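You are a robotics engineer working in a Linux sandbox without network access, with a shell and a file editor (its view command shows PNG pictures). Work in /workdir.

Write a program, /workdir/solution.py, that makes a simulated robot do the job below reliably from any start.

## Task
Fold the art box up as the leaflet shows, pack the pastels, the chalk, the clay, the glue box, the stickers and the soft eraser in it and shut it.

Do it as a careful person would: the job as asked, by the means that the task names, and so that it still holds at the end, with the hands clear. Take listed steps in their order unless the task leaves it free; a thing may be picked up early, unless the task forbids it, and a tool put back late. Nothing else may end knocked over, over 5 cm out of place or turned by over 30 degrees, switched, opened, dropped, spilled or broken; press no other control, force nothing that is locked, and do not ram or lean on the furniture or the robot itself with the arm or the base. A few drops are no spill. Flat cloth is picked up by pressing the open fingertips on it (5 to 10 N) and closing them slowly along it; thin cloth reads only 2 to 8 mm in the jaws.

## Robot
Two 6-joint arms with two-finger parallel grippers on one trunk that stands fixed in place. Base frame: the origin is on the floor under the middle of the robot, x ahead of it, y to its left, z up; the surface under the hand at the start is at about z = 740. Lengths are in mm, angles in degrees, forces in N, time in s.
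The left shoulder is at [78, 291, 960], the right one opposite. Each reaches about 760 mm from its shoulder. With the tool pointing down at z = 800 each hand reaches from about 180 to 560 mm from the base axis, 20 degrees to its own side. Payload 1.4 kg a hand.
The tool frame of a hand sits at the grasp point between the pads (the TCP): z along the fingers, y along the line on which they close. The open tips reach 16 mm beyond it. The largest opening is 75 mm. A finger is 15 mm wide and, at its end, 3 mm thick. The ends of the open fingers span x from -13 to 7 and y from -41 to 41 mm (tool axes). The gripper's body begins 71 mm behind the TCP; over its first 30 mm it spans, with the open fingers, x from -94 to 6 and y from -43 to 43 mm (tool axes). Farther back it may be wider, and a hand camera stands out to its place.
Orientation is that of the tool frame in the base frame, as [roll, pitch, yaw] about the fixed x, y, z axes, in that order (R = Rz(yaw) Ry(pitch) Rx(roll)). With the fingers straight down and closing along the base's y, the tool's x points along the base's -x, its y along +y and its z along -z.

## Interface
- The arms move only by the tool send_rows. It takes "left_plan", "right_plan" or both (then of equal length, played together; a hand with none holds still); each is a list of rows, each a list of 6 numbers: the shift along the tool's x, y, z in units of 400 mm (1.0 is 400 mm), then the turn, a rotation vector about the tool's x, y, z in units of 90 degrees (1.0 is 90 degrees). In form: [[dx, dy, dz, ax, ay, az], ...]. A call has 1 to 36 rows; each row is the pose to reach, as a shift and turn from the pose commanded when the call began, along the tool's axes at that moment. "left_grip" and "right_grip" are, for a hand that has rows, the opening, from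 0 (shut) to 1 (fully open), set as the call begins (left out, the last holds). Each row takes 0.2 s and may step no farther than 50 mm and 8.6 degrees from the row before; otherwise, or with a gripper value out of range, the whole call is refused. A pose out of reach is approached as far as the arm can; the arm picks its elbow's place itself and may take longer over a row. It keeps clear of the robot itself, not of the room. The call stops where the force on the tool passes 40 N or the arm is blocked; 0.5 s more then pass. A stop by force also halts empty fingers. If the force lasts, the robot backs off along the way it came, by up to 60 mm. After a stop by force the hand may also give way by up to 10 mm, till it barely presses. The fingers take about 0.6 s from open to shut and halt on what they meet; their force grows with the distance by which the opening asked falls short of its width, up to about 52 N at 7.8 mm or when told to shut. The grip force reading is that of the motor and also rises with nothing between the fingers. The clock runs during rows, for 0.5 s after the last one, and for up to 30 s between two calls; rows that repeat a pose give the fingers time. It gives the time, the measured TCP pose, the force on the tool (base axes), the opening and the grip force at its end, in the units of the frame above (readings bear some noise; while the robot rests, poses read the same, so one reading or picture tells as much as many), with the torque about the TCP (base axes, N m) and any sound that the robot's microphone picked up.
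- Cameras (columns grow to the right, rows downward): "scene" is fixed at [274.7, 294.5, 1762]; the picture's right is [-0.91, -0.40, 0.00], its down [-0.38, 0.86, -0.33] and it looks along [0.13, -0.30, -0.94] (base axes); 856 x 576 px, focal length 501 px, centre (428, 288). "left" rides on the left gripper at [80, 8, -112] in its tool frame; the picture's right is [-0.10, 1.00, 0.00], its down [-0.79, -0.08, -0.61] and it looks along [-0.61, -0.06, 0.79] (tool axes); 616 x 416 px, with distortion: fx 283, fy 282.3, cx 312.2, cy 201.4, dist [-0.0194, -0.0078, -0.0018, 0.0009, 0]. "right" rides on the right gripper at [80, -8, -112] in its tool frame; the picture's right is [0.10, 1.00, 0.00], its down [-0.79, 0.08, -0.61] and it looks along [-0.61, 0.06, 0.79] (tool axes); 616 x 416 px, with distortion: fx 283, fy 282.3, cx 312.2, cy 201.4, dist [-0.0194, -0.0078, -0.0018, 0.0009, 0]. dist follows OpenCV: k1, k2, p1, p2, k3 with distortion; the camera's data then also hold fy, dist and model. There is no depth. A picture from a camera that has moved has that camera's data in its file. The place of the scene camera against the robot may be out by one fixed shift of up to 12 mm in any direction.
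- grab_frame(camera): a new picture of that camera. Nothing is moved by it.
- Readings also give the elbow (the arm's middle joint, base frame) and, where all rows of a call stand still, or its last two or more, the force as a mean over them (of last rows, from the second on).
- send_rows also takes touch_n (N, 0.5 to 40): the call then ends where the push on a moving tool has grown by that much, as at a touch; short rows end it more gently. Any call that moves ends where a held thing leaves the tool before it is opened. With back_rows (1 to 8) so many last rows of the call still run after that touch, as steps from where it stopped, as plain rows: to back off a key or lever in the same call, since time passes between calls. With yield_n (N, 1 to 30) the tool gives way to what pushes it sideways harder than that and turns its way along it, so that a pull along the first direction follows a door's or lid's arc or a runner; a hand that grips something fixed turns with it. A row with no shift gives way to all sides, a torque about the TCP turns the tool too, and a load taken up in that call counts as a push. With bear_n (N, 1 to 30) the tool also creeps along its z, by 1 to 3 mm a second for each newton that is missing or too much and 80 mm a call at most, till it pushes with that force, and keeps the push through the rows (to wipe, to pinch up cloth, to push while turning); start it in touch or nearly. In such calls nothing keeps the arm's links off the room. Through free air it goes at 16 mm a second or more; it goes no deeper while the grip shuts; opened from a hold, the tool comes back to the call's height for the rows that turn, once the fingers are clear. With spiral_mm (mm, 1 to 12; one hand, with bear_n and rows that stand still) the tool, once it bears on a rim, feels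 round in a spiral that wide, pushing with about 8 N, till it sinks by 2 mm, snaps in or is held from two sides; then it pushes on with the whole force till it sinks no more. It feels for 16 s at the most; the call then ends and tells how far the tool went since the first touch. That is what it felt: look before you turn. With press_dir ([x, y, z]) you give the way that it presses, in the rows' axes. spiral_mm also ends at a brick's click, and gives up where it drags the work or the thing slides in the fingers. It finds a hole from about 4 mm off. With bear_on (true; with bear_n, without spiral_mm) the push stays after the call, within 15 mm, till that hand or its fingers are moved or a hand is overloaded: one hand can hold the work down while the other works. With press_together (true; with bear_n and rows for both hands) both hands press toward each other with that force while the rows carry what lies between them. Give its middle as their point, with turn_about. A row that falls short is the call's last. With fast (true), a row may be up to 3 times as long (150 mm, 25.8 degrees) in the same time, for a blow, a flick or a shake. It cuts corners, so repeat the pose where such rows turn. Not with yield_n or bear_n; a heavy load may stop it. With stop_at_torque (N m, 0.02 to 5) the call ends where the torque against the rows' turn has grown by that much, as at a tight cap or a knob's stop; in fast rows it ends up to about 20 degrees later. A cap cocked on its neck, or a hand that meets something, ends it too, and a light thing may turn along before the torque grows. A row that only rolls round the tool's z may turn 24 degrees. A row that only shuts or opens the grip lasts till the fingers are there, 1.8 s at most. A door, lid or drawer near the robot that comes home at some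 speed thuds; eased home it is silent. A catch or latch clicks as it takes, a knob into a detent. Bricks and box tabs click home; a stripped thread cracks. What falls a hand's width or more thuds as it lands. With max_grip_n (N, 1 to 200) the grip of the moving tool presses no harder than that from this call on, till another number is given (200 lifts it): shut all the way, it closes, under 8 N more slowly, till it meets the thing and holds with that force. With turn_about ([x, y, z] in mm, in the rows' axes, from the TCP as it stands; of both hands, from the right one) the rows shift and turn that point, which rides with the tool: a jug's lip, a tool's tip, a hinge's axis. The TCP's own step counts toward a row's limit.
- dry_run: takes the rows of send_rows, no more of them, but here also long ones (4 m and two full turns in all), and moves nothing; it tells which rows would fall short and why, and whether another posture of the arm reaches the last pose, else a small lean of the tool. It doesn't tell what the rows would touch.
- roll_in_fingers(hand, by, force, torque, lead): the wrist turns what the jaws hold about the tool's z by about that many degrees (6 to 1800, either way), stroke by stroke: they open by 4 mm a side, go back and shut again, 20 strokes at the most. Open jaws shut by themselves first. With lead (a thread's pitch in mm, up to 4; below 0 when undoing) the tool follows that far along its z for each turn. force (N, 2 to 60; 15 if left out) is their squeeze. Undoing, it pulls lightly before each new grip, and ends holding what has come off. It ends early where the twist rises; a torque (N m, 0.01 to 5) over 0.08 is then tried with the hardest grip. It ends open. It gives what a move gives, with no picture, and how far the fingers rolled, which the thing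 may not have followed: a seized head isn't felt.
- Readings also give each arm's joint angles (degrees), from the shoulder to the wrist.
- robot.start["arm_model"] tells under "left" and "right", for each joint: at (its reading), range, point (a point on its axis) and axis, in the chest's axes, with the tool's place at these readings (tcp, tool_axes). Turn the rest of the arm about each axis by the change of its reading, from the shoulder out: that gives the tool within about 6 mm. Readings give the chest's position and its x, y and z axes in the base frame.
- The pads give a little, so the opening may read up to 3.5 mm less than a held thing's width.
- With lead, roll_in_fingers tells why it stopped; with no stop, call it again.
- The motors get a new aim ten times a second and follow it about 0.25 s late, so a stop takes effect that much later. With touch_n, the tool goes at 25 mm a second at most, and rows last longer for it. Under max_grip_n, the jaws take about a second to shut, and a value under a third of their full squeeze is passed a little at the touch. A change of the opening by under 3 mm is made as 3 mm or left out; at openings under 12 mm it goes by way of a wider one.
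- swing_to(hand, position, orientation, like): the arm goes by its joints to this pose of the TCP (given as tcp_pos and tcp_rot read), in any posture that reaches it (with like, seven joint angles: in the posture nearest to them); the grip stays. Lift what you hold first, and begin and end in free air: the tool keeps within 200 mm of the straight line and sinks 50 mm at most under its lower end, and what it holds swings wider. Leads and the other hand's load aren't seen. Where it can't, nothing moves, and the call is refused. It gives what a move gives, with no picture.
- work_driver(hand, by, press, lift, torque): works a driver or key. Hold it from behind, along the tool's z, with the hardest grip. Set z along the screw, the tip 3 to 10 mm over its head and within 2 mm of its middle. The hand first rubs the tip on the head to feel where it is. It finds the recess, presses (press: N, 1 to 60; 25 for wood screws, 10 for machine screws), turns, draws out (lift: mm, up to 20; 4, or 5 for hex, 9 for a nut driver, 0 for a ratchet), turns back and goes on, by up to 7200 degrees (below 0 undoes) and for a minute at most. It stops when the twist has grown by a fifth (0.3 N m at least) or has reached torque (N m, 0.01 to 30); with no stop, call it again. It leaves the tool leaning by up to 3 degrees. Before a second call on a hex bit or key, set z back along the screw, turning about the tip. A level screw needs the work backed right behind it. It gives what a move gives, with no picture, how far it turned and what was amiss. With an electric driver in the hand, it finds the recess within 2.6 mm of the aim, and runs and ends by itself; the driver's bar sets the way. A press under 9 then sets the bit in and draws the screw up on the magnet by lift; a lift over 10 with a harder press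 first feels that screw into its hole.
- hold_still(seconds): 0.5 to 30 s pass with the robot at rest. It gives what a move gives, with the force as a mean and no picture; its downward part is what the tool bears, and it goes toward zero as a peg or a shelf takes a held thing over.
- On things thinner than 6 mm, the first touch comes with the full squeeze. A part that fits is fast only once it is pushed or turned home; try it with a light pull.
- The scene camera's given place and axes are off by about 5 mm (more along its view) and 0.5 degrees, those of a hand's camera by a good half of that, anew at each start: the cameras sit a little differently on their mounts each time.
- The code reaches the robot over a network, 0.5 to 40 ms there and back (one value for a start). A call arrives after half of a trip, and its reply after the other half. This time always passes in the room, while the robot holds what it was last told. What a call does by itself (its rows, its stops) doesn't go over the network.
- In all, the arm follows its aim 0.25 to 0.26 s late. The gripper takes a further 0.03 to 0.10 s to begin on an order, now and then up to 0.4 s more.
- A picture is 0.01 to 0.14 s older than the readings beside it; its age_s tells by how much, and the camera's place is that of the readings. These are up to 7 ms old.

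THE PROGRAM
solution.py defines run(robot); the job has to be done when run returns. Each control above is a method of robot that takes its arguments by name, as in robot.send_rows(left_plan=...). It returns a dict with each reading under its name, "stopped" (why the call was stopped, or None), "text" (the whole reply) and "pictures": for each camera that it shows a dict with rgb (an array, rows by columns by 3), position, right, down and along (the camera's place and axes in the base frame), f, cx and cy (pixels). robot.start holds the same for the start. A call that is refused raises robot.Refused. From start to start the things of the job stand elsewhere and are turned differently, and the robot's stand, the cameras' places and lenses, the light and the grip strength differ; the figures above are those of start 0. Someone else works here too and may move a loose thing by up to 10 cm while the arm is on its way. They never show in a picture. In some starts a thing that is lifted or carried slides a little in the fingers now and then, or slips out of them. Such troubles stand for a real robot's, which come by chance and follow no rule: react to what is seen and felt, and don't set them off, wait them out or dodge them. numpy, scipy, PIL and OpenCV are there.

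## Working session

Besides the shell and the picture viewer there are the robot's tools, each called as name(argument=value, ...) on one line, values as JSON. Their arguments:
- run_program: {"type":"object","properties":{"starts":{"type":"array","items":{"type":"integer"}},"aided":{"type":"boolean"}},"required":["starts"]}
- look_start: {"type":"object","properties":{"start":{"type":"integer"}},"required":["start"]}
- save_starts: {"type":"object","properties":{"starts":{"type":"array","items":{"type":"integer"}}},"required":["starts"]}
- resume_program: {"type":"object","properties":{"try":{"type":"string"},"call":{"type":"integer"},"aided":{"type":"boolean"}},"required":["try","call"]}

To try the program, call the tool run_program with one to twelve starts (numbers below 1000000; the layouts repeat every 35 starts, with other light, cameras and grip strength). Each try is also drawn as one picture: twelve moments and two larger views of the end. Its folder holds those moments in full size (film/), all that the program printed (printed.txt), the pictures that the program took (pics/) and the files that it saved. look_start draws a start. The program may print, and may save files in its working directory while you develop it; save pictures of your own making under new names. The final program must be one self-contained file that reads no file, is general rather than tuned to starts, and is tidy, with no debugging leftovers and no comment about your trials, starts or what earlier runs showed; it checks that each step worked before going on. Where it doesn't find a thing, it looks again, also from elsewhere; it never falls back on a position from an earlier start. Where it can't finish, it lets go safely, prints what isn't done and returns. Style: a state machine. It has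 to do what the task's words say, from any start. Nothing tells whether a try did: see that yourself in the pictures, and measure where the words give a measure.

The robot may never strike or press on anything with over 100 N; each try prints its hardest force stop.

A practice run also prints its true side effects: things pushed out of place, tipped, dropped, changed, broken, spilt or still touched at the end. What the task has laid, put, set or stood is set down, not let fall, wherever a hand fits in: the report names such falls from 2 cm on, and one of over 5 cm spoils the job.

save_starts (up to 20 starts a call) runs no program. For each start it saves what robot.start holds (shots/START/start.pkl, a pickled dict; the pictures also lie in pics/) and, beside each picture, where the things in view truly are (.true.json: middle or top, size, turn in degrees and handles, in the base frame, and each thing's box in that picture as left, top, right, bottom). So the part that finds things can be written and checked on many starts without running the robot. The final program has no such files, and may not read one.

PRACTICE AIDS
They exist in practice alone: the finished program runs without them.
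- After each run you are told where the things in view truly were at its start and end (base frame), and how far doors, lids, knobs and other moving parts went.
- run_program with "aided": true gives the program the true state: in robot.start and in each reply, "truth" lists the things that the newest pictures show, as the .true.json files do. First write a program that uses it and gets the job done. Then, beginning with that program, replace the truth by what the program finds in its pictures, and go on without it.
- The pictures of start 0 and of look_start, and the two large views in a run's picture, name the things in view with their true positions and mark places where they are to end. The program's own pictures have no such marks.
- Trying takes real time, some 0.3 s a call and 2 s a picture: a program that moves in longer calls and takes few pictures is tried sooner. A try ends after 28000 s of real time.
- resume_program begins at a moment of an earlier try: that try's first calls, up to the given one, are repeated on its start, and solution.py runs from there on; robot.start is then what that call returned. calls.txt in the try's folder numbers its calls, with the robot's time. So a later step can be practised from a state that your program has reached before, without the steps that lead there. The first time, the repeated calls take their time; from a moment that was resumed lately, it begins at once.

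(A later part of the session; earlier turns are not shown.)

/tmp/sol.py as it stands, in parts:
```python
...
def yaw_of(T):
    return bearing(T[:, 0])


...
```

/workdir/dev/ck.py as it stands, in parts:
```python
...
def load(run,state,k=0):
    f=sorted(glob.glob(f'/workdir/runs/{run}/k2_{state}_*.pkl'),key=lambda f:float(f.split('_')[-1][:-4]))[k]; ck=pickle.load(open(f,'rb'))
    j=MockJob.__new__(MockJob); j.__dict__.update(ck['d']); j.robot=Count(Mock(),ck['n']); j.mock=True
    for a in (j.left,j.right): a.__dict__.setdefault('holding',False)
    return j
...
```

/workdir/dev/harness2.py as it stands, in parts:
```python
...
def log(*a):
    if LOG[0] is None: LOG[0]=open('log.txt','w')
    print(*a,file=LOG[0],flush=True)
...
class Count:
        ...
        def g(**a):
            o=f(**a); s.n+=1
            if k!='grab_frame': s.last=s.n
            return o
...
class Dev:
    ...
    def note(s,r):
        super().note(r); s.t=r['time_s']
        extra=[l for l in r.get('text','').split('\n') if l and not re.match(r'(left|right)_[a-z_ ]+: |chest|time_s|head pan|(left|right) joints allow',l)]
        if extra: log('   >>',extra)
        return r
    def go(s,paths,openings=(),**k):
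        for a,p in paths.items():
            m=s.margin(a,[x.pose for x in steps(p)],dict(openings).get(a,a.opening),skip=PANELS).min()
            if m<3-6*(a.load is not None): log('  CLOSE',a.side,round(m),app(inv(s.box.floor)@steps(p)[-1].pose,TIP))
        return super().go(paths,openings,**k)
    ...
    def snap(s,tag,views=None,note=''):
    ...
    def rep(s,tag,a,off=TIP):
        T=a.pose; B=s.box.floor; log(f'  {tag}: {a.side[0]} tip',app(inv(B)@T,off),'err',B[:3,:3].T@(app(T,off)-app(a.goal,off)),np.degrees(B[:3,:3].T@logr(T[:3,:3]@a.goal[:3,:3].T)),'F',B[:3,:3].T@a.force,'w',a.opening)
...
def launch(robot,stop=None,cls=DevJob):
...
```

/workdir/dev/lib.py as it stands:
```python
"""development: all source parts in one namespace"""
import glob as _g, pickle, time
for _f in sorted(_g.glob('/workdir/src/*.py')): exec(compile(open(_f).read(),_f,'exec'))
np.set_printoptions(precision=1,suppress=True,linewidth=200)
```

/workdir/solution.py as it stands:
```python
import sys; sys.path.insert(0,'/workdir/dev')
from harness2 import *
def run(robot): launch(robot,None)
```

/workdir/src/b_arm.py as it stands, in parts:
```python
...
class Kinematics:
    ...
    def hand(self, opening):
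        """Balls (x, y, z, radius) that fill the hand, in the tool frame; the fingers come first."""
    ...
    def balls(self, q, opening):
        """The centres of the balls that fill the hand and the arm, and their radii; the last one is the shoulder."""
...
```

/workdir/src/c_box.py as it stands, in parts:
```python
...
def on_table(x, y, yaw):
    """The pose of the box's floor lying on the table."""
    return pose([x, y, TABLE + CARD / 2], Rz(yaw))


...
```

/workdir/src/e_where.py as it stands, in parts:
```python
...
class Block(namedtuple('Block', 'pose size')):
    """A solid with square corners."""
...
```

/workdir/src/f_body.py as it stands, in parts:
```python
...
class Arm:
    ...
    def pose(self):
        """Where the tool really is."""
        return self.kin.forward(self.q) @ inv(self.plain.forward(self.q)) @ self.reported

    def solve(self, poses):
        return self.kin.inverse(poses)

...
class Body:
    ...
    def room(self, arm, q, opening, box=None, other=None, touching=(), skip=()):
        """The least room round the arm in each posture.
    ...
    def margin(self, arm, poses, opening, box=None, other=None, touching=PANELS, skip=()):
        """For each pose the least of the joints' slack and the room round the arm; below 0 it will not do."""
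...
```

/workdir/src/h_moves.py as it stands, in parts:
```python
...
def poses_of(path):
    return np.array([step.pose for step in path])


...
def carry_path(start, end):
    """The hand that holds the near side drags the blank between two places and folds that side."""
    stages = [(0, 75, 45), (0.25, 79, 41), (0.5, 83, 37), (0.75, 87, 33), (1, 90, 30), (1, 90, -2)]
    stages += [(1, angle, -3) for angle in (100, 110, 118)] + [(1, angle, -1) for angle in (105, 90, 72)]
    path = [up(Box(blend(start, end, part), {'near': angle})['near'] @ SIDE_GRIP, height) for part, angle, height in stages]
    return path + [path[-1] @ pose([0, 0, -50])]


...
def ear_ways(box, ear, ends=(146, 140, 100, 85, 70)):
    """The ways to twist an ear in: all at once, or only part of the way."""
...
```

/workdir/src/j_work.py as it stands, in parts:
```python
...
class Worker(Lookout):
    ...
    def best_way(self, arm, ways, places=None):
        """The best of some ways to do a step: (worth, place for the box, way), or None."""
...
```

```bash
cd /workdir; cat dev/ck.py dev/map.py dev/plan.py dev/all.py dev/brief.py dev/ed.py dev/mk2.py; ls dev
```

```text
import sys; sys.path.insert(0,'/workdir/dev')
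from mk2 import *
import harness2,io
harness2.LOG[0]=io.StringIO()
def load(run,state,k=0):
    f=sorted(glob.glob(f'/workdir/runs/{run}/k2_{state}_*.pkl'),key=lambda f:float(f.split('_')[-1][:-4]))[k]; ck=pickle.load(open(f,'rb'))
    j=MockJob.__new__(MockJob); j.__dict__.update(ck['d']); j.robot=Count(Mock(),ck['n']); j.mock=True
    for a in (j.left,j.right): a.__dict__.setdefault('holding',False)
    return j
if __name__=='__main__':
  for s in (18,14,0,2,13,25,32):
    j=load(f'058_start{s}','front_ears'); w,place,way=j.best_way(j.right,ear_ways(j.box,'far_front_ear'))
    out=[]
    for k in (9,11,12,13):
        T=place@way.path[k].pose; q=j.right.solve(T)[0]; c,r=j.right.kin.balls(q,3); c2,r2=j.left.kin.balls(j.left.q,60)
        D=np.linalg.norm(c[:,None]-c2,axis=-1)-r[:,None]-r2; a,b=np.unravel_index(D.argmin(),D.shape)
        tr=j.table.room(c,r); out.append((k,round(D.min()),int(a),int(b),round(tr.min()),int(tr.argmin())))
    print(s,round(w),out,q, app(inv(place),c[40]))
from ck import *
def job(n=2):
    j=MockJob.__new__(MockJob); j.__dict__.update(pickle.load(open(f'/tmp/fake/{n}.pkl','rb'))); j.robot=Count(Mock(),0); return j
if __name__=='__main__':
    j=job(); j.blocks={}
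    grip=pinch(24,-80+15+0,-28,-1)
    for yaw in (-30,-20,-10,0):
        for x in (370,385,400,415,430,445):
            row=[]
            for y in (-160,-100,-40,20):
                P=on_table(x,y,yaw); j.box=Box(P)
                h=j.best_way(j.right,far_press_ways(-1))
                g=pinch(24,-80-app(h[2].path[-1].pose,TIP)[1] if h else -15,-28,-1)
                m=j.margin(j.left,carry_path(g,P,P@pose([-9,0,0])),20,skip=[*PANELS,'partner'])
                t=[j.best_way(j.right,w,[(0,P)]) for w in tray_ways(30)]
                row.append(f"h{h[0] if h else -99:4.0f} c{m.min():4.0f}@{m.argmin():2d} t"+''.join('.' if a is None else '%x'%int(min(a[0]-a[2].worth,15)) for a in t))
            print(yaw,x,' | '.join(row),flush=True)
"""plan.py N...: the fake surveys from above"""
from map import *
def draw(j,extra=(),k=0.45):
    im=np.full((int(900*k),int(1500*k),3),255,np.uint8)
    def px(p): p=np.asarray(p); return np.round(np.stack([(750-p[...,1])*k,(900-p[...,0])*k],-1)).astype(np.int32)
    for c in GRID[j.table.bare][::1]: cv2.circle(im,tuple(px(c)),1,(190,220,240),-1)
    for c in GRID[j.table.clearance<1]: cv2.circle(im,tuple(px(c)),1,(150,150,150),-1)
    cv2.line(im,*map(tuple,px(app(j.table.pose,[[0,-900,0],[0,900,0]]))),(0,0,0),1)
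    for n,e in j.table.walls: t=np.cross(n,[0,0,1]); cv2.line(im,*map(tuple,px([n*e+900*t,n*e-900*t])),(0,0,200),1)
    for b,col in [(j.box,(0,0,0))]+[(b,(255,0,0)) for b in extra]:
        for n in NAMES: cv2.polylines(im,[px(b.corners(n))],True,col,1)
    for n,b in j.blocks.items():
        if n in THINGS: cv2.fillConvexPoly(im,cv2.convexHull(px(b.corners())),(0,140,0)); cv2.putText(im,n[:4],tuple(px(b.pose[:3,3])+[10,-8]),0,.4,(0,0,255),1)
    for a in (j.left,j.right):
        for r in (20,250,400,550): cv2.circle(im,tuple(px(a.kin.base)),int(r*k),(200,120,200),1)
    return im
if __name__=='__main__':
    ims=[draw(job(int(n))) for n in sys.argv[1:]]
    for im,n in zip(ims,sys.argv[1:]): cv2.putText(im,n,(5,25),0,.8,(0,0,255),2)
    if len(ims)%2: ims.append(ims[0]*0)
    cv2.imwrite('/tmp/a.png',np.vstack([np.hstack(ims[i:i+2]) for i in range(0,len(ims),2)]))
"""all.py stop [starts]: mock runs from the fake surveys"""
from mk2 import *
import harness2,multiprocessing,io
import lib; lib.print=lambda *a:None
def one(n):
    harness2.LOG[0]=io.StringIO(); j=MockJob.__new__(MockJob); j.__dict__.update(pickle.load(open(f'/tmp/fake/{n}.pkl','rb'))); j.robot=Count(Mock(),0); j.visits=Counter(); j.working='survey'; state='plan_work'; t=time.process_time()
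    try:
        k=0
        while state and state!=sys.argv[1] and k<55: k+=1; j.visits[state]+=1; log(f'[{state}]'); state=getattr(j,state)()
    except Trouble as e: log('FAIL',e)
    except Exception: log(traceback.format_exc()[-700:])
    L=[l.strip() for l in harness2.LOG[0].getvalue().split('\n') if l and (not l.startswith('  ') or 'CLOSE' in l and int(l.split()[2])<0 or 'route' in l and int(l.split()[2])<-8)]
    return f'{n} ({time.process_time()-t:.0f}s) '+' '.join(l for l,m in zip(L,L[1:]+['[']) if not(l[0]=='[' and m[0]=='['))
with multiprocessing.Pool(2) as p:
    for r in p.imap(one,[int(a) for a in sys.argv[2:]] or range(35)): print(r,flush=True)
import sys,re
for l in open(sys.argv[1]):
    if not re.match(r'\d+ \(',l): continue
    l=re.sub(r'\[(front_ears|back_ears|fold_wings|raise_lid|fold_flap|set_box|lower_lid)\] plan -?\d+ ?(\(array\(\[[^\]]*\]\), -?\d+\) ?)?','',l)
    l=re.sub(r'\[drag_blank\] drag 9 2 \[[^\]]*\] -?\d+','D',l).replace('[plan_work] work','').replace('[hook_side] plan','H')
    print(re.sub(r'\s+',' ',l)[:330])
import re,os
os.chdir('/workdir')
def sub(f,a,b,c=1):
    s=open(f).read(); assert s.count(a)>=1,(f,a); open(f,'w').write(s.replace(a,b) if c==0 else s.replace(a,b,c))
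def between(f,a,b,new):
    s=open(f).read(); i=s.index(a); k=s.index(b,i) if b else len(s); open(f,'w').write(s[:i]+new+s[k:])
A,B,C,D,ET,EW,F,H,I,W,K=['src/'+n+'.py' for n in 'a_math b_arm c_box d_view e_track e_where f_body h_moves i_survey j_work k_job'.split()]
"""mk2.py stop [from] [run]: offline reach check from a checkpoint, then write the dev stub"""
import sys,os,glob,pickle,traceback
from harness2 import *
import shots
class Mock:
    Refused=Exception
    def __init__(s): s.start={}; s.t=0; s.w={}
    def swing_to(s,**k): return dict(stopped=None,text='',time_s=s.t)
    def hold_still(s,seconds): s.t+=seconds; return dict(stopped=None,text="",time_s=s.t)
    def send_rows(s,**k):
        r=dict(stopped=None,text='heard: click')
        for n in ('left','right'):
            if n+'_grip' in k: s.w[n]=max(k[n+'_grip']*75,2 if k.get('max_grip_n')!=GRIP_FORCE else 0)
        s.t+=.2*len(k.get('left_plan') or k['right_plan'])+.5; r['time_s']=s.t; return r
class MockJob(DevJob):
    def check_lid(s): return None
    def note(s,r):
        if 'left_tcp_pos' in r: return super().note(r)
        for a in (s.left,s.right): a.q=a.kin.inverse(a.goal)[0]; a.reported=a.plain.forward(a.q); a.opening=s.robot.r.w.get(a.name,a.opening)
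        s.t=r['time_s']; s.heard+='click'; return r
    def plan_move(s,*a):
        r=super().plan_move(*a); s.width=r and r[1].width; return r
    def grip(s,arm,o,*a,**k):
        super().grip(arm,o,*a,**k)
        if k.get('max_grip_n')==GRIP_FORCE: arm.opening=s.robot.r.w[arm.name]=s.width
        elif o==0 and k: arm.opening=s.robot.r.w[arm.name]=9
def brief(f='log.txt'): return ''.join(l for l in open(f) if not l.startswith('  ') or any(k in l for k in ('CLOSE','route')))
if __name__=='__main__':
    stop=sys.argv[1] if len(sys.argv)>1 and sys.argv[1]!='-' else None
    open('/workdir/solution.py','w').write(f"import sys; sys.path.insert(0,'/workdir/dev')\nfrom harness2 import *\ndef run(robot): launch(robot,{stop!r})\n")
    if len(sys.argv)>2:
        m=Mock(); os.makedirs('/tmp/mock',exist_ok=True); os.chdir('/tmp/mock')
        f=max(glob.glob(f'/workdir/runs/{sys.argv[3] if len(sys.argv)>3 else "*"}/k2_{sys.argv[2]}_*.pkl'),key=os.path.getmtime); ck=pickle.load(open(f,'rb')); os.utime(f)
        print('resume',f.split('/')[3],'call',ck['n']); m.start['time_s']=m.t=ck['d']['t']
        try: launch(m,stop,MockJob); print(brief(),'mock ok')
        except Exception: print(open('log.txt').read()[-1500:])
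__pycache__
all.py
base.py
brief.py
build.py
c1.py
cast.py
ck.py
coll.py
core.py
e1.py
e2.py
e3.py
e4.py
e5.py
e6.py
e7.py
ed.py
fake.py
geo.py
harness.py
harness2.py
job.py
l.sh
lib.py
log.txt
map.py
mk.py
mk2.py
mock.py
mot.py
ov.py
p1.py
p_.py
plan.py
q1.py
q2.py
q3.py
q4.py
q5.py
rec.py
save.sh
shots.py
show.py
sv.py
t.sh
t1.py
t10.py
t11.py
t12.py
t13.py
t14.py
t15.py
t16.py
t2.py
t3.py
t4.py
t5.py
t6.py
t7.py
t8.py
t9.py
tb.py
tb2.py
tb3.py
th.py
top.py
top2.py
treg.py
usex.sh
v1.py
v10.py
v11.py
v12.py
v13.py
v14.py
v2.py
v3.py
v4.py
v5.py
v6.py
v7.py
v8.py
v9.py
x.py
```

```bash
cd /workdir/dev; cat > q6.py <<'E'
from ck import *
j=load('063_start6','front_ears',2)
print(j.box.floor[:2,3],yaw_of(j.box.floor),j.box.angles['near_front_ear'])
B=j.box
for yaw in (-25,-20,-15,-10):
  for y in (-130,-70,-20):
    row=[]
    for x in (372,378,385,392,400,415):
        P=on_table(x,y,yaw); j.box=B.but(P,near_front_ear=45)
        ways=[w._replace(partner=[FLOOR_PRESS[-1].pose]*len(w.path)) for w in ear_ways(j.box,'near_front_ear',[140])]
        sl=max(j.right.solve(P@poses_of(w.path))[1].min() for w in ways)
        b=j.best_way(j.right,ways)
        row.append(f'{x}: {sl:4.0f} {"  - " if b is None else "%4.0f"%(b[0]-b[2].worth)}')
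    print(yaw,y,' | '.join(row))
j.box=B
for w in ear_ways(j.box,'near_front_ear',[140]):
    q,s=j.right.solve(B.floor@poses_of(w.path)); k=s.argmin(); m=j.margin(j.right,B.floor@poses_of(w.path),3)
    print(round(w.worth),k,round(s[k],1),q[k].round(),m.argmin(),m.min().round(1))
E
python3 q6.py
```

```text
[380.  -68.9] -25.237388171419372 41.52721128732186
-25 -130 372:   36   -  | 378:   37   -  | 385:   38   -  | 392:   37    9 | 400:   39   12 | 415:   42   12
-25 -70 372:   35   -  | 378:   34   -  | 385:   34   -  | 392:   33    9 | 400:   34   10 | 415:   35   12
-25 -20 372:   29   -  | 378:   29   -  | 385:   28   -  | 392:   27    9 | 400:   26   12 | 415:   27   12
-20 -130 372:   37   -  | 378:   37   -  | 385:   37    5 | 392:   39   12 | 400:   41   12 | 415:   44   12
-20 -70 372:   38   -  | 378:   39   -  | 385:   39    5 | 392:   40   12 | 400:   41   12 | 415:   42   12
-20 -20 372:   30   -  | 378:   30   -  | 385:   31    5 | 392:   31   12 | 400:   32   10 | 415:   34   12
-15 -130 372:   36   -  | 378:   38    2 | 385:   39    9 | 392:   41   12 | 400:   43   12 | 415:   44   12
-15 -70 372:   41   -  | 378:   42    2 | 385:   44    9 | 392:   44   12 | 400:   43   12 | 415:   42   12
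-15 -20 372:   36   -  | 378:   37    2 | 385:   38    9 | 392:   38   12 | 400:   39   12 | 415:   40   12
-10 -130 372:   38   -  | 378:   40    8 | 385:   42   12 | 392:   43   12 | 400:   45   12 | 415:   44   12
-10 -70 372:   43   -  | 378:   44    8 | 385:   44   12 | 392:   44   12 | 400:   44   12 | 415:   45   12
-10 -20 372:   43   -  | 378:   42    8 | 385:   42   12 | 392:   41   12 | 400:   41   12 | 415:   39   12
-3 13 -44.7 [  45.   25.  119.   47.   87. -163.] 13 -44.7
-6 13 -44.7 [  45.   25.  119.   47.   87. -163.] 13 -44.7
-3 1 25.9 [ 21.  13. 142.  23.  79.  92.] 13 -15.8
-6 13 33.9 [40. 42. 95. 54. 87. 13.] 13 -15.8
-3 13 -41.7 [  47.   17.  132.   30.   91. -160.] 13 -41.7
-6 13 -41.7 [  47.   17.  132.   30.   91. -160.] 13 -41.7
-3 0 17.2 [ 29.   4. 135.  40.  91. 101.] 13 -3.5
-6 0 27.7 [ 29.   7. 132.  41.  91.  90.] 13 -3.5
-3 13 -38.3 [  52.   11.  148.    7.   97. -156.] 13 -38.3
-6 13 -38.3 [  52.   11.  148.    7.   97. -156.] 13 -38.3
-3 0 3.6 [ 42.   9. 129.  49. 104. 114.] 16 -2.7
-6 0 14.2 [ 42.   9. 128.  46. 105. 104.] 16 -2.7
```

```bash
cd /workdir; for s in 8 12; do echo "--- $s"; grep -v -E '^( {4,}[^ >]|  File|Traceback|lib.Trouble)' runs/063_start$s/log.txt | cut -c1-230 | grep -n -B7 -A7 -E 'stopped|PRINT.*arm was' | head -60; done
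```

```text
--- 8
25-SNAP 4 look 0.95 [388. -49.] -18 err [-1.   0.2 -0.5] tilt 0 
26-== hook_side at call 107, 174 s, cpu 0.2
27-plan 7
28-  OFF left [28.2  6. ] call 118 [ 54.6   5.4 147.8 -19.6  86.2 -62.2] [ 54.1   5.6 147.  -24.5  87.9 -63.1]
29-  side: l tip [-105.7   20.5   93.2] err [ 7.4 -1.2  6.2] [ 0.1 -1.6 -0.4] F [ 2.5 -0.4 -0.5] w 1.9
30-  OFF left [18.2  3.4] call 120 [ 46.9   5.6 120.5  17.6  76.8 -66.1] [ 46.5   5.9 119.5  14.9  77.4 -65.9]
31-== carry_blank at call 123, 210 s, cpu 0.2
32:   >> ['stops so far: 1, the hardest at 40 N', 'stopped in row 7 (right hand): the force on the tool passed its limit at 40 N (the readings are from after the stop); the commanded pose is now the measured one']
33:PRINT carry_blank: an arm was stopped in row 7 (right hand): the force on the tool passed its limit at 40 N (the readings are from after the stop); the commanded pose is now the measured one
34-== recover at call 125, 213 s, cpu 0.0
35-   >> ['stops so far: 1, the hardest at 40 N']
36-   >> ['stops so far: 1, the hardest at 40 N']
37-   >> ['stops so far: 1, the hardest at 40 N']
38-   >> ['stops so far: 1, the hardest at 40 N']
39-   >> ['stops so far: 1, the hardest at 40 N']
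40-   >> ['stops so far: 1, the hardest at 40 N']
--
48-== hook_side at call 139, 228 s, cpu 0.2
49-plan 7
50-   >> ['stops so far: 1, the hardest at 40 N']
51-   >> ['stops so far: 1, the hardest at 40 N']
52-   >> ['stops so far: 1, the hardest at 40 N']
53-   >> ['stops so far: 1, the hardest at 40 N']
54-  CLOSE left -16 [-118.4   15.    17. ]
55:   >> ['stops so far: 2, the hardest at 40 N', 'stopped in row 3 (right hand): the force on the tool passed its limit at 40 N (the readings are from after the stop); the commanded pose is now the measured one']
56:PRINT hook_side: an arm was stopped in row 3 (right hand): the force on the tool passed its limit at 40 N (the readings are from after the stop); the commanded pose is now the measured one
57-== recover at call 147, 244 s, cpu 0.1
58-   >> ['stops so far: 2, the hardest at 40 N']
59-  OFF right [95.9 16. ] call 148 [ 13.9  42.6  85.9  19.9  66.2 -48.5] [ 14.   50.3  86.2  27.7  69.6 -49.1]
60-   >> ['stops so far: 2, the hardest at 40 N']
61-  OFF right [83.7 16.3] call 149 [  9.   23.4  95.9  14.4  59.3 -50.4] [ 10.3  32.8  91.6  25.6  64.1 -51.9]
62-  CLOSE left -15 [-118.8   21.4   19.3]
63-   >> ['stops so far: 2, the hardest at 40 N']
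--
405-  pick pastels right [0.5 0.5]
406-   >> ['stops so far: 2, the hardest at 40 N']
407-   >> ['stops so far: 2, the hardest at 40 N']
408-  at pastels: r tip [ 243.6 -240.6   10.6] err [0.9 1.1 5.6] [-0.1 -0.3 -0.3] F [-0.2  0.5  1.2] w 75.0
409-   >> ['stops so far: 2, the hardest at 40 N']
410-   >> ['stops so far: 2, the hardest at 40 N']
411-  lifted: r tip [ 238.5 -240.4   34.6] err [ -4.2   1.4 -10.3] [ 0.   0.9 -0.1] F [-0.5 -0.4 -1.4] w 53.0
412:   >> ['stops so far: 2, the hardest at 40 N', 'stopped in row 5 (left hand): the held thing left the tool; the commanded pose is now the measured one']
413:PRINT pack: an arm was stopped in row 5 (left hand): the held thing left the tool; the commanded pose is now the measured one
414-== recover at call 460, 830 s, cpu 0.8
415-   >> ['stops so far: 2, the hardest at 40 N']
416-   >> ['stops so far: 2, the hardest at 40 N']
417-   >> ['stops so far: 2, the hardest at 40 N']
418-   >> ['stops so far: 2, the hardest at 40 N']
419-   >> ['stops so far: 2, the hardest at 40 N']
420-   >> ['stops so far: 2, the hardest at 40 N']
--- 12
175-== pack at call 425, 781 s, cpu 0.9
176-SNAP 32 look 0.85 [372. -34.] 10 err [ 0.3  0.3 -0.1] tilt 0 top=84/80 inner=92/99
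177-draw clay [670. 400.] [496. 353.]
178-  found clay [669.7 401.  749. ] err [-3.5  1.9  0. ] 0 (75, 30, 18) tilt 0 views 2
179-  pick clay left [1.5 3.5]
180-  CLOSE left 1 [367.8 378.   19.1]
181-  poked: l tip [361.9 378.6  18. ] err [-5.9  0.6 -1.1] [-0.   1.4 -0.1] F [-1.3 -1.   7.1] w 0.0
182:   >> ['stops so far: 1, the hardest at 40 N', 'stopped in row 6 (left hand): the force on the tool passed its limit at 40 N (the readings are from after the stop); the commanded pose is now the measured one']
183:PRINT pack: an arm was stopped in row 6 (left hand): the force on the tool passed its limit at 40 N (the readings are from after the stop); the commanded pose is now the measured one
184-== recover at call 439, 798 s, cpu 0.8
185-   >> ['stops so far: 1, the hardest at 40 N']
186-   >> ['stops so far: 1, the hardest at 40 N']
187-   >> ['stops so far: 1, the hardest at 40 N']
188-   >> ['stops so far: 1, the hardest at 40 N']
189-   >> ['stops so far: 1, the hardest at 40 N']
190-   >> ['stops so far: 1, the hardest at 40 N']
--
229-  pick clay left [2.9 1.6]
230-   >> ['stops so far: 1, the hardest at 40 N']
231-   >> ['stops so far: 1, the hardest at 40 N']
232-   >> ['stops so far: 1, the hardest at 40 N']
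233-  CLOSE left 1 [357.8 381.5  19.3]
234-   >> ['stops so far: 1, the hardest at 40 N']
235-  poked: l tip [358.7 380.5  29.5] err [ 0.8 -1.  10.3] [-0.1 -0.5 -0.1] F [-2.8 -0.   9.3] w 0.0
236:   >> ['stops so far: 2, the hardest at 54 N', 'stopped in row 8 (left hand): the force on the tool passed its limit at 54 N (the readings are from after the stop); the commanded pose is now the measured one']
237:PRINT pack: an arm was stopped in row 8 (left hand): the force on the tool passed its limit at 54 N (the readings are from after the stop); the commanded pose is now the measured one
238-== recover at call 481, 859 s, cpu 1.9
239-   >> ['stops so far: 2, the hardest at 54 N']
240-   >> ['stops so far: 2, the hardest at 54 N']
241-   >> ['stops so far: 2, the hardest at 54 N']
242-   >> ['stops so far: 2, the hardest at 54 N']
243-   >> ['stops so far: 2, the hardest at 54 N']
244-   >> ['stops so far: 2, the hardest at 54 N']
```

```bash
cd /workdir; sed -i "s/chest|time_s|head pan|/chest|time_s|head pan|stops so far|/" dev/harness2.py; cat > dev/g.sh <<'E'
# g.sh RUN START: the log without noise
grep -v -E '^( {4,}[^ >]|  File|Traceback|lib.Trouble)' /workdir/runs/$1_start$2/log.txt | grep -v -E "^   >> \['stops so far: [0-9]+, the hardest at [0-9]+ N'\]" | sed -e "s/; the commanded pose is now the measured one//" -e "s/ (the readings are from after the stop)//" | cut -c1-${3:-200}
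E
sh dev/g.sh 063 8 | sed -n '1,62p'; echo; sh dev/g.sh 063 8 | grep -B8 -A14 'held thing left' | tail -26; cat runs/063_start8/calls.txt | sed -n '118,150p' | cut -c1-170
```

```text
== survey at call 23, 22 s, cpu 15.1
blank [409.6  87.5] 28.0 err [-0.4 -2.5] 0.0 offsets [ 0.   0.2  0.3 -0.7  0.2 -0.8 -0.9 -3.6 -0.2  0.1 -0.1] [-1.3  0.1 -0.  -5.  -3.9 -1.4  1.   3.7 -0.7 -0.   0.1]
things [('past', (1, 0, 1, 17)), ('glue', (0, -1, 9, 20)), ('stic', (-2, -1, -1, 20)), ('chal', (2, -1, 1, 21)), ('clay', (2, -1, -2, 18)), ('soft', (-1, -3, 3, 16))]
table [206.   0.] 0.0 [(array([0., 1., 0.]), np.float64(572.0))]
== plan_work at call 74, 114 s, cpu 22.5
work 7.0 [385. -50.] -20 [(372, -61, -8), (385, -50, -20)] {'soft eraser'} [] 0
== drag_blank at call 76, 124 s, cpu 2.7
SNAP 0 look 0.92 [410.  87.] 28 err [ 0.1 -0.2 -0.1] tilt 0 
drag 9 2 [374. -53.] -6
  poked: l tip [  1.3 229.6   3.1] err [ 1.3 -0.4  1.7] [ 0.  -0.3  0.1] F [ 0.9 -0.8 11.2] w 0.0
  poked: r tip [  -8.5 -116.1    2.1] err [-8.5 -1.1 -0.5] [-0.1  1.9 -0.1] F [1.5 0.1 9.1] w 0.0
  CLOSE left -6 [33.9 35.   1.5]
  drawn: l tip [35.  37.7  2.4] err [1.1 2.6 0.9] [0.7 0.1 0.2] F [-0.2  4.5  7.2] w 0.0
  drawn: r tip [-195.9 -220.6    1.7] err [ 3.3 -1.3 -1. ] [-0.5 -0.6  0.2] F [3.7 1.9 5.6] w 0.0
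SNAP 1 look 0.94 [391. -62.] -3 err [0.8 0.7 0.1] tilt 0 
== drag_blank at call 87, 148 s, cpu 0.7
SNAP 2 look 0.94 [390. -62.] -4 err [-0.2 -0.1  0.3] tilt 0 
drag 9 2 [385. -50.] -20
  poked: l tip [  0.5 280.    2.5] err [0.5 0.  1.1] [-0.1 -0.  -0.1] F [-0.5 -0.3  9.6] w 0.0
  poked: r tip [  -2.  -117.2    0.6] err [-2.  -2.2 -0.8] [-0.1  0.2 -0.1] F [-0.2 -0.   9. ] w 0.0
  drawn: l tip [ 78.8 279.1   1.7] err [-11.9   2.2   0.4] [ 0.6  2.1 -0.3] F [-6.1  1.4  9.4] w 0.0
  drawn: r tip [-41.9 -93.3   0.9] err [ 5.5 -0.1 -0.5] [ 0.1 -1.  -0. ] F [ 4.3 -2.3 10.4] w 0.0
SNAP 3 look 0.96 [390. -49.] -18 err [ 0.3  1.1 -0.4] tilt 0 
== drag_blank at call 102, 170 s, cpu 0.8
SNAP 4 look 0.95 [388. -49.] -18 err [-1.   0.2 -0.5] tilt 0 
== hook_side at call 107, 174 s, cpu 0.2
plan 7
  OFF left [28.2  6. ] call 118 [ 54.6   5.4 147.8 -19.6  86.2 -62.2] [ 54.1   5.6 147.  -24.5  87.9 -63.1]
  side: l tip [-105.7   20.5   93.2] err [ 7.4 -1.2  6.2] [ 0.1 -1.6 -0.4] F [ 2.5 -0.4 -0.5] w 1.9
  OFF left [18.2  3.4] call 120 [ 46.9   5.6 120.5  17.6  76.8 -66.1] [ 46.5   5.9 119.5  14.9  77.4 -65.9]
== carry_blank at call 123, 210 s, cpu 0.2
   >> ['stops so far: 1, the hardest at 40 N', 'stopped in row 7 (right hand): the force on the tool passed its limit at 40 N']
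PRINT carry_blank: an arm was stopped in row 7 (right hand): the force on the tool passed its limit at 40 N
== recover at call 125, 213 s, cpu 0.0
SNAP 5 near far 0.85 [409. -54.] -18 err [-0.3  0.6 -0.4] tilt 0 far=17? near=45?
SNAP 6 near far 0.87 [409. -54.] -18 err [-0.5  0.5  0. ] tilt 0 far=17 near=45
  evidence [[64.0, 85.0], [83.0, 86.0]]
== drag_blank at call 135, 225 s, cpu 0.7
SNAP 7 look 0.85 [409. -54.] -18 err [-0.2  0.7 -0.4] tilt 0 
== hook_side at call 139, 228 s, cpu 0.2
plan 7
  CLOSE left -16 [-118.4   15.    17. ]
   >> ['stops so far: 2, the hardest at 40 N', 'stopped in row 3 (right hand): the force on the tool passed its limit at 40 N']
PRINT hook_side: an arm was stopped in row 3 (right hand): the force on the tool passed its limit at 40 N
== recover at call 147, 244 s, cpu 0.1
  OFF right [95.9 16. ] call 148 [ 13.9  42.6  85.9  19.9  66.2 -48.5] [ 14.   50.3  86.2  27.7  69.6 -49.1]
  OFF right [83.7 16.3] call 149 [  9.   23.4  95.9  14.4  59.3 -50.4] [ 10.3  32.8  91.6  25.6  64.1 -51.9]
  CLOSE left -15 [-118.8   21.4   19.3]
SNAP 8 near far 0.86 [416. -58.] -16 err [-0.8  1.2  0.1] tilt 0 far=8? near=39?
SNAP 9 near far 0.88 [416. -58.] -16 err [-0.8  0.4 -0.1] tilt 0 far=8 near=39
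  evidence [[58.0, 78.0], [84.0, 87.0]]
== drag_blank at call 159, 265 s, cpu 0.7
SNAP 10 look 0.85 [416. -57.] -16 err [-0.9  1.2  0. ] tilt 0 
drag 9 2 [385. -50.] -20
  poked: l tip [ -1.6 280.1   1.4] err [-1.6  0.1  0. ] [0.  0.4 0.2] F [-1.9 -0.1 12.6] w 0.0
  poked: r tip [  -1.7 -116.5    0.7] err [-1.7 -1.5 -0.7] [-0.   0.2 -0.1] F [-0.5 -0.3 13.1] w 0.0
  drawn: l tip [-19.  278.3   2.2] err [-4.9  0.9  0.3] [ 0.   1.  -0.1] F [ 4.6  1.7 14.1] w 0.0
  drawn: r tip [ -40.5 -117.9    0.9] err [ 9.4 -1.9 -0.5] [ 0.  -1.5 -0.1] F [ 7.5 -0.5 13.3] w 0.0
SNAP 11 look 0.87 [390. -51.] -18 err [ 0.7  1.1 -0.3] tilt 0 
== drag_blank at call 174, 286 s, cpu 0.7
SNAP 12 look 0.87 [389. -51.] -18 err [-0.7  0.4 -0.4] tilt 0 
== hook_side at call 179, 290 s, cpu 0.2

plan 19 (array([370., -30.]), 10)
SNAP 38 back 0.82 [369. -33.] 10 err [2.2 0.9 0.2] tilt 0 top=85/81 inner=95/100 back=24? flap=80/76
== pack at call 443, 812 s, cpu 1.2
SNAP 39 look 0.84 [369. -34.] 10 err [0.7 0.5 0.4] tilt 0 front=92/90 top=85/80 inner=95/99 flap=79/76
  found pastels [ 650.6 -228.3  748.5] err [-0.1  2.1  0.5] 2 (92, 54, 17) tilt 0 views 2
  pick pastels right [0.5 0.5]
  at pastels: r tip [ 243.6 -240.6   10.6] err [0.9 1.1 5.6] [-0.1 -0.3 -0.3] F [-0.2  0.5  1.2] w 75.0
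  lifted: r tip [ 238.5 -240.4   34.6] err [ -4.2   1.4 -10.3] [ 0.   0.9 -0.1] F [-0.5 -0.4 -1.4] w 53.0
   >> ['stops so far: 2, the hardest at 40 N', 'stopped in row 5 (left hand): the held thing left the tool']
PRINT pack: an arm was stopped in row 5 (left hand): the held thing left the tool
== recover at call 460, 830 s, cpu 0.8
SNAP 40 look 0.83 [368. -34.] 10 err [-0.3 -0.4 -0.1] tilt 0 top=85/80 inner=94/99 flap=80/76
  found pastels [ 623.6 -229.4  748.5] err [1.  3.  0.5] 2 (92, 54, 17) tilt 0 views 4
== pack at call 473, 842 s, cpu 0.6
SNAP 41 look 0.84 [368. -35.] 10 err [-0.3 -0.5  0.3] tilt 0 top=84/80 inner=94/99 flap=80/76
  found clay [ 475.  -400.3  749. ] err [3.  2.5 0. ] -1 (75, 30, 18) tilt 0 views 2
  pick clay right [2.5 0.6]
  at clay: r tip [  43.7 -379.2    4.3] err [ 1.4 -0.5  2.7] [-0.2 -0.3 -0.1] F [0.1 0.4 0.4] w 56.1
  lifted: r tip [  40.8 -377.4   36.1] err [-1.4  1.3 -5.5] [ 0.4  0.5 -0.1] F [ 0.7 -0.2 -0.5] w 29.4
  put: r tip [-35.5 -34.8   3.7] err [-1.6 -0.2 -0.7] [-0.3 -0.2  0. ] F [-3.2 -0.8  1.9] w 29.4
  found clay [339.3 -75.1 751.8] err [ 3.   2.  -0.2] -1 (75, 30, 18) tilt 0 views 2
  put clay [0.2 0.7]
== pack at call 492, 869 s, cpu 0.8
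SNAP 42 look 0.84 [368. -35.] 10 err [-0.2 -0.7  0.1] tilt 0 top=84/80 inner=94/99 flap=80/76
118 197.9 s send_rows
119 201.2 s send_rows
120 203.4 s send_rows
121 204.7 s send_rows
122 206.2 s send_rows
123 209.6 s send_rows
124 210.7 s send_rows
125 212.6 s send_rows
126 213.9 s send_rows
127 215.3 s send_rows
128 216.8 s send_rows
129 217.6 s send_rows
130 221.7 s send_rows
131 222.4 s swing_to
132 222.4 s grab_frame
133 222.5 s grab_frame
134 222.5 s grab_frame
135 225.3 s send_rows
136 225.4 s grab_frame
137 225.4 s grab_frame
138 225.4 s grab_frame
139 228.2 s send_rows
140 228.2 s grab_frame
141 228.2 s grab_frame
142 228.3 s grab_frame
143 232.2 s send_rows
144 233.3 s send_rows
145 238.7 s send_rows
146 242.6 s send_rows
147 243.8 s send_rows
148 246.0 s send_rows
149 248.7 s send_rows
150 250.0 s send_rows
```

```bash
cd /workdir; ls runs/063_start8 runs/063_start8/film | head -40 | tr '\n' ' '; cat dev/x.py | head -30; cat dev/usex.sh; sh dev/g.sh 063 8 | sed -n '62,80p'; sh dev/g.sh 062 8 | sed -n '22,34p'
```

```text
runs/063_start8: calls.txt film film.png k2_None_1066.40.pkl k2_back_ears_557.50.pkl k2_back_ears_576.10.pkl k2_back_ears_598.50.pkl k2_carry_blank_209.60.pkl k2_carry_blank_363.70.pkl k2_check_lid_1060.00.pkl k2_drag_blank_124.50.pkl k2_drag_blank_148.20.pkl k2_drag_blank_169.50.pkl k2_drag_blank_225.30.pkl k2_drag_blank_264.90.pkl k2_drag_blank_285.90.pkl k2_drag_blank_325.20.pkl k2_fold_flap_776.60.pkl k2_fold_wings_624.20.pkl k2_fold_wings_656.20.pkl k2_fold_wings_707.70.pkl k2_fold_wings_737.30.pkl k2_fold_wings_776.60.pkl k2_front_ears_435.80.pkl k2_front_ears_461.00.pkl k2_front_ears_479.20.pkl k2_front_ears_509.20.pkl k2_hook_side_174.40.pkl k2_hook_side_228.20.pkl k2_hook_side_290.30.pkl k2_hook_side_328.20.pkl k2_lock_front_543.50.pkl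 k2_lower_lid_1005.80.pkl k2_pack_1005.80.pkl k2_pack_811.80.pkl k2_pack_842.50.pkl k2_pack_869.00.pkl k2_pack_897.00.pkl k2_pack_928.50.pkl from harness2 import *
class X(DevJob):
    first='test'; shift=np.eye(4)
    def truth(s):
        T={t['name']:t for c in ('scene','left') for t in mirror_truth(s.robot.grab_frame(camera=c)['truth'],s.mirror)}
        return floor_from(T,None)
    def test(s):
        for a in (s.left,s.right): s.anchor(a); s.rest(a)
        s.box=Box(s.truth()); arm=s.left; n=int(os.getcwd().split('start')[-1])
        for force in {3:(4,8),10:(6,12),14:(16,3)}[n]:
            for sign in (1,-1):
                B=s.box.floor; p=app(B,[0,70,0]); T=tip_at([*p[:2],TABLE+CARD],hand_down(-20,10))
                M=pose([10*sign,50*sign,0])@about(p,Rz(-20*sign))
                s.travel(arm,up(T,40),75); s.go({arm:up(T,8)},wait=1); s.go({arm:[Step(T),Step(T,(0,0,-force))]},stride=5,wait=1)
                A=arm.pose; F0=arm.force
                s.go({arm:Step(M@T,(0,0,-force))},stride=10,turn=3,wait=2); A2=arm.pose; F=arm.force
                s.go({arm:Step(A2)},stride=5); s.lift_off(arm,50)
                B2=s.truth(); s.box=Box(B2)
                log(force,sign,'F',F0,F,'hand',app(A2,TIP)-app(A,TIP),round(wrap(yaw_of(A2)-yaw_of(A)),1),'card',app(B2,[0,70,0])-p,round(yaw_of(B2)-yaw_of(B),1))
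def run(robot): launch(robot,None,X)
printf "import sys; sys.path.insert(0,'/workdir/dev')\nfrom x import run\n" > /workdir/solution.py
cd /workdir/dev && python3 -c "import x"
== hook_side at call 179, 290 s, cpu 0.2
plan 7
   >> ["right hand out of reach, approached as far as the arm can: row 18 (row 18: the arm would meet the robot's body; short by 13.0 mm and 4.0 degrees)", 'stops so far: 2, the hardest at 40 N']
   >> ["right hand out of reach, approached as far as the arm can: row 7 (row 7: the arm would meet the robot's body; short by 36.0 mm and 6.0 degrees)", 'stops so far: 2, the hardest at 40 N']
   >> ["right hand out of reach, approached as far as the arm can: row 1 (row 1: the arm would meet the robot's body; short by 11.0 mm and 0.0 degrees)", 'stops so far: 2, the hardest at 40 N']
PRINT hook_side: the right arm does not get where it should
== recover at call 188, 307 s, cpu 0.1
  CLOSE left -33 [-101.8    2.7   70.4]
  CLOSE left 2 [-100.4    3.6  130.8]
SNAP 13 near far 0.87 [385. -51.] -19 err [-1.1 -0.   0.2] tilt 0 far=6? near=34?
SNAP 14 near far 0.90 [385. -50.] -19 err [-0.8  0.2 -0. ] tilt 0 far=7? near=35
  evidence [[57.0, 78.0], [83.0, 86.0]]
== drag_blank at call 199, 325 s, cpu 0.7
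SNAP 15 look 0.87 [385. -50.] -19 err [-1.2  0.4  0.2] tilt 0 
== hook_side at call 203, 328 s, cpu 0.2
plan 7
  side: l tip [-107.9   23.3   91.5] err [-3.5  4.2 -5.8] [ 1.3  1.6 -0.7] F [0.8 0.9 0.4] w 1.9
  OFF left [26.3  4.7] call 216 [ 47.    4.6 122.2  18.4  76.  -65.1] [ 46.6   5.  120.4  15.5  77.4 -65.5]
== carry_blank at call 219, 364 s, cpu 0.1
== recover at call 98, 181 s, cpu 50.6
SNAP 2 look 0.92 [410.  87.] 28 err [ 0.2 -0.1 -0.1] tilt 0 
== plan_work at call 104, 215 s, cpu 0.2
PRINT plan_work: there is no room to fold the box
== recover at call 104, 215 s, cpu 50.3
SNAP 3 look 0.92 [410.  87.] 28 err [ 0.1 -0.1 -0.1] tilt 0 
== plan_work at call 110, 248 s, cpu 0.2
work 11.0 [385. -50.] -20 [] 0
== drag_blank at call 110, 248 s, cpu 1.0
SNAP 4 look 0.92 [410.  87.] 28 err [ 0.1 -0.1 -0.1] tilt 0 
drag 9 2 [391. -19.] -9
  poked: l tip [  1.4 229.5   3.1] err [ 1.4 -0.5  1.7] [ 0.  -0.3 -0. ] F [-0.1  0.9 11.2] w 0.0
  poked: r tip [  -7.  -116.4    2.3] err [-7.  -1.4 -0.4] [-0.1  1.6  0.2] F [-1.  -0.4  8.2] w 0.0
```

View /workdir/runs/063_start8/snap_05.png

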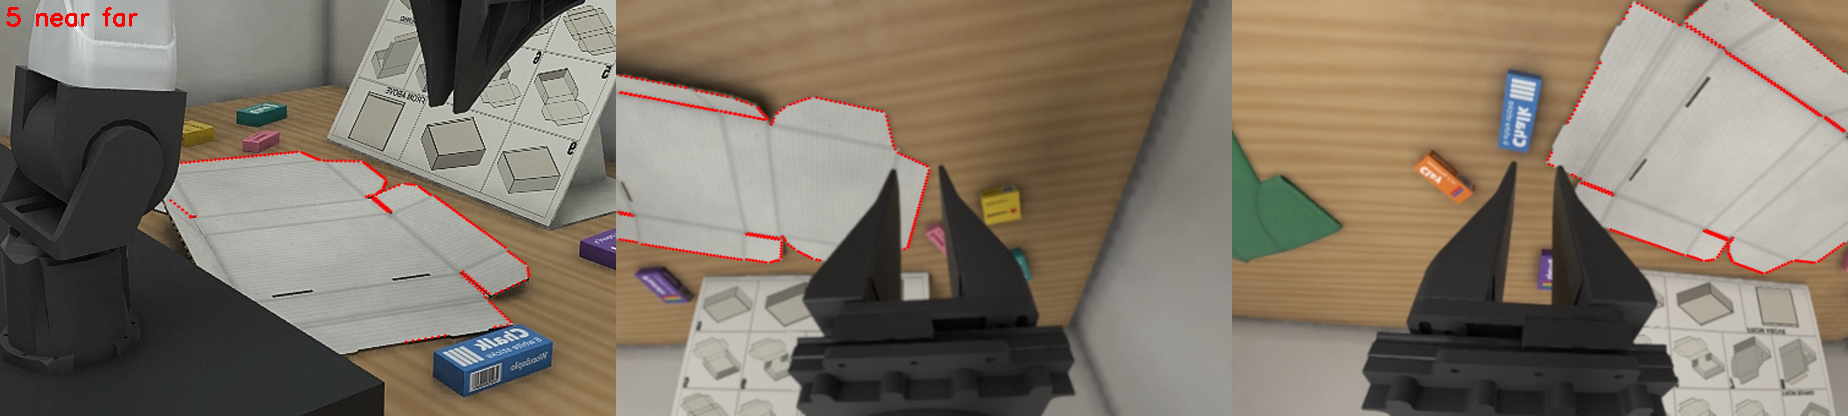

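```bash
cd /workdir/dev; ls ../runs/063_start8 | grep -v -E 'k2_|snap_|thing_'; cat > q6.py <<'E'
from ck import *
def parts(j,arm,T,opening):
    q,sl=arm.solve(T); c,r=arm.kin.balls(q,opening); c,r=c[:-1],r[:-1]
    tr=Block(pose(TRUNK.mean(0)), TRUNK[1]-TRUNK[0]).room(c,r); h=c[:,2]-r-TABLE
    return f'slack {sl:.0f} trunk {tr.min():.0f}@{tr.argmin()} {c[tr.argmin()].round()} table {h[28:].min():.0f}@{28+h[28:].argmin()} q {q.round()}'
if __name__=='__main__':
  for run,k in (('063_start8',0),('063_start8',1),('063_start6',0),('063_start15',0),('063_start10',0)):
    j=load(run,'carry_blank',k); print(run,j.box.floor[:2,3],j.place[:2,3],yaw_of(j.place))
    for i,T in enumerate(carry_path(j.box.floor,j.place@pose([-9,0,0]))):
        if i in (0,4,5,6,10,11,12): print('  ',i,parts(j,j.left,T,3))
  j=load('063_start8','hook_side',1); T=j.box['near']@SIDE_GRIP
  print(parts(j,j.left,T,44)); print(parts(j,j.left,T@pose([0,0,-45]),44))
  print(len(j.left.kin.hand(0)))
E
python3 q6.py
```

```text
calls.txt
film
film.png
log.txt
pics
printed.txt
solution.py
views.pkl
063_start8 [388.4 -49.5] [385. -50.] -20.0
   0 slack 46 trunk 61@28 [230.  -3. 921.] table 124@40 q [ 49.  15. 129.   8.  73. -58.]
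   4 slack 58 trunk 70@53 [  86.  265. 1006.] table 110@40 q [ 46.  25. 115.  27.  64. -60.]
   5 slack 58 trunk 68@53 [  89.  262. 1004.] table 78@40 q [ 46.  30. 117.  20.  64. -60.]
   6 slack 52 trunk 64@53 [  95.  259. 1000.] table 74@40 q [ 43.  38. 104.  36.  60. -62.]
   10 slack 58 trunk 68@53 [  89.  262. 1004.] table 79@40 q [ 46.  30. 117.  21.  64. -60.]
   11 slack 37 trunk 38@28 [213.   6. 871.] table 77@40 q [ 51.  21. 138.  -8.  74. -58.]
   12 slack 35 trunk 38@28 [209.  33. 913.] table 119@40 q [ 48.   9. 140.   3.  73. -61.]
063_start8 [385.2 -50.2] [385. -50.] -20.0
   0 slack 45 trunk 58@28 [227.  -3. 920.] table 123@40 q [ 50.  15. 130.   8.  73. -58.]
   4 slack 58 trunk 70@53 [  86.  265. 1006.] table 110@40 q [ 46.  25. 115.  27.  64. -60.]
   5 slack 58 trunk 68@53 [  89.  262. 1004.] table 78@40 q [ 46.  30. 117.  20.  64. -60.]
   6 slack 52 trunk 64@53 [  95.  259. 1000.] table 74@40 q [ 43.  38. 104.  36.  60. -62.]
   10 slack 58 trunk 68@53 [  89.  262. 1004.] table 79@40 q [ 46.  30. 117.  21.  64. -60.]
   11 slack 37 trunk 38@28 [213.   6. 871.] table 77@40 q [ 51.  21. 138.  -8.  74. -58.]
   12 slack 35 trunk 38@28 [209.  33. 913.] table 119@40 q [ 48.   9. 140.   3.  73. -61.]
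063_start6 [384.5 -68.3] [385. -66.] -25.0
   0 slack 50 trunk 64@28 [233.  -4. 921.] table 124@40 q [ 47.  18. 125.  14.  67. -65.]
   4 slack 52 trunk 70@53 [  82.  263. 1006.] table 110@40 q [ 45.  29. 109.  34.  61. -66.]
   5 slack 52 trunk 68@53 [  84.  261. 1004.] table 78@40 q [ 45.  33. 111.  27.  61. -66.]
   6 slack 44 trunk 64@53 [  90.  257. 1000.] table 74@40 q [ 43.  42.  97.  44.  58. -68.]
   10 slack 52 trunk 68@53 [  84.  261. 1004.] table 79@40 q [ 45.  33. 111.  28.  61. -66.]
   11 slack 41 trunk 44@28 [219.   5. 871.] table 77@40 q [ 49.  24. 134.  -3.  69. -64.]
   12 slack 39 trunk 46@28 [217.  32. 913.] table 119@40 q [ 45.  12. 136.   7.  67. -67.]
063_start15 [376.4 -91.6] [385. -82.] -20.0
   0 slack 55 trunk 49@28 [217. -52. 921.] table 124@40 q [ 56.  22. 120.  11.  77. -51.]
   4 slack 57 trunk 67@53 [  79.  267. 1003.] table 110@40 q [ 49.  31. 106.  31.  65. -58.]
   5 slack 60 trunk 65@53 [  81.  264. 1001.] table 78@40 q [ 49.  35. 108.  25.  65. -58.]
   6 slack 47 trunk 60@53 [ 87. 262. 996.] table 74@40 q [ 46.  43.  95.  41.  60. -60.]
   10 slack 60 trunk 65@53 [  81.  264. 1001.] table 79@40 q [ 49.  35. 108.  25.  65. -58.]
   11 slack 46 trunk 38@28 [213. -26. 871.] table 77@40 q [ 54.  26. 129.  -3.  76. -57.]
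   12 slack 42 trunk 39@28 [209.   1. 913.] table 119@40 q [ 52.  15. 133.   6.  75. -59.]
063_start10 [ 397.  -133.6] [ 385. -130.] -14.999999999999998
   0 slack 68 trunk 65@28 [ 234. -110.  921.] table 124@40 q [ 61.  30. 107.  13.  84. -44.]
   4 slack 60 trunk 64@53 [  85.  261. 1000.] table 110@40 q [ 56.  36.  97.  28.  70. -48.]
   5 slack 66 trunk 61@53 [ 87. 259. 997.] table 78@40 q [ 56.  40.  99.  22.  70. -48.]
   6 slack 48 trunk 57@53 [ 92. 256. 993.] table 74@40 q [ 53.  47.  86.  36.  63. -49.]
   10 slack 66 trunk 62@53 [ 87. 259. 998.] table 79@40 q [ 56.  40.  99.  22.  70. -48.]
   11 slack 57 trunk 34@28 [209. -89. 871.] table 77@40 q [ 63.  32. 118.  -2.  84. -47.]
   12 slack 52 trunk 33@28 [202. -63. 913.] table 119@40 q [ 61.  21. 123.   4.  84. -48.]
slack 22 trunk -4@39 [186.  93. 896.] table 44@34 q [ 57.  33. 153. -58.  91. -62.]
slack 13 trunk -7@38 [177. 106. 908.] table 72@34 q [ 58.  21. 162. -54.  91. -62.]
43
```

```bash
cd /workdir; cat > dev/x.py <<'E'
from harness2 import *
class X(DevJob):
    def carry_blank(s):
        left, path = s.left, carry_path(s.box.floor, s.place @ pose([-9, 0, 0]))
        s.snap('start')
        s.go({left: path[0]})
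        s.go({left: path[1:5]}, turn=5, wait=1); s.rep('30',left); s.snap('30')
        for h in (22,14,8,3):
            s.go({left: up(path[5],h)}, wait=1); s.rep(str(h),left)
        s.snap('low')
def run(robot): launch(robot,None,X)
E
sh dev/usex.sh
```

```text
(no output)
```

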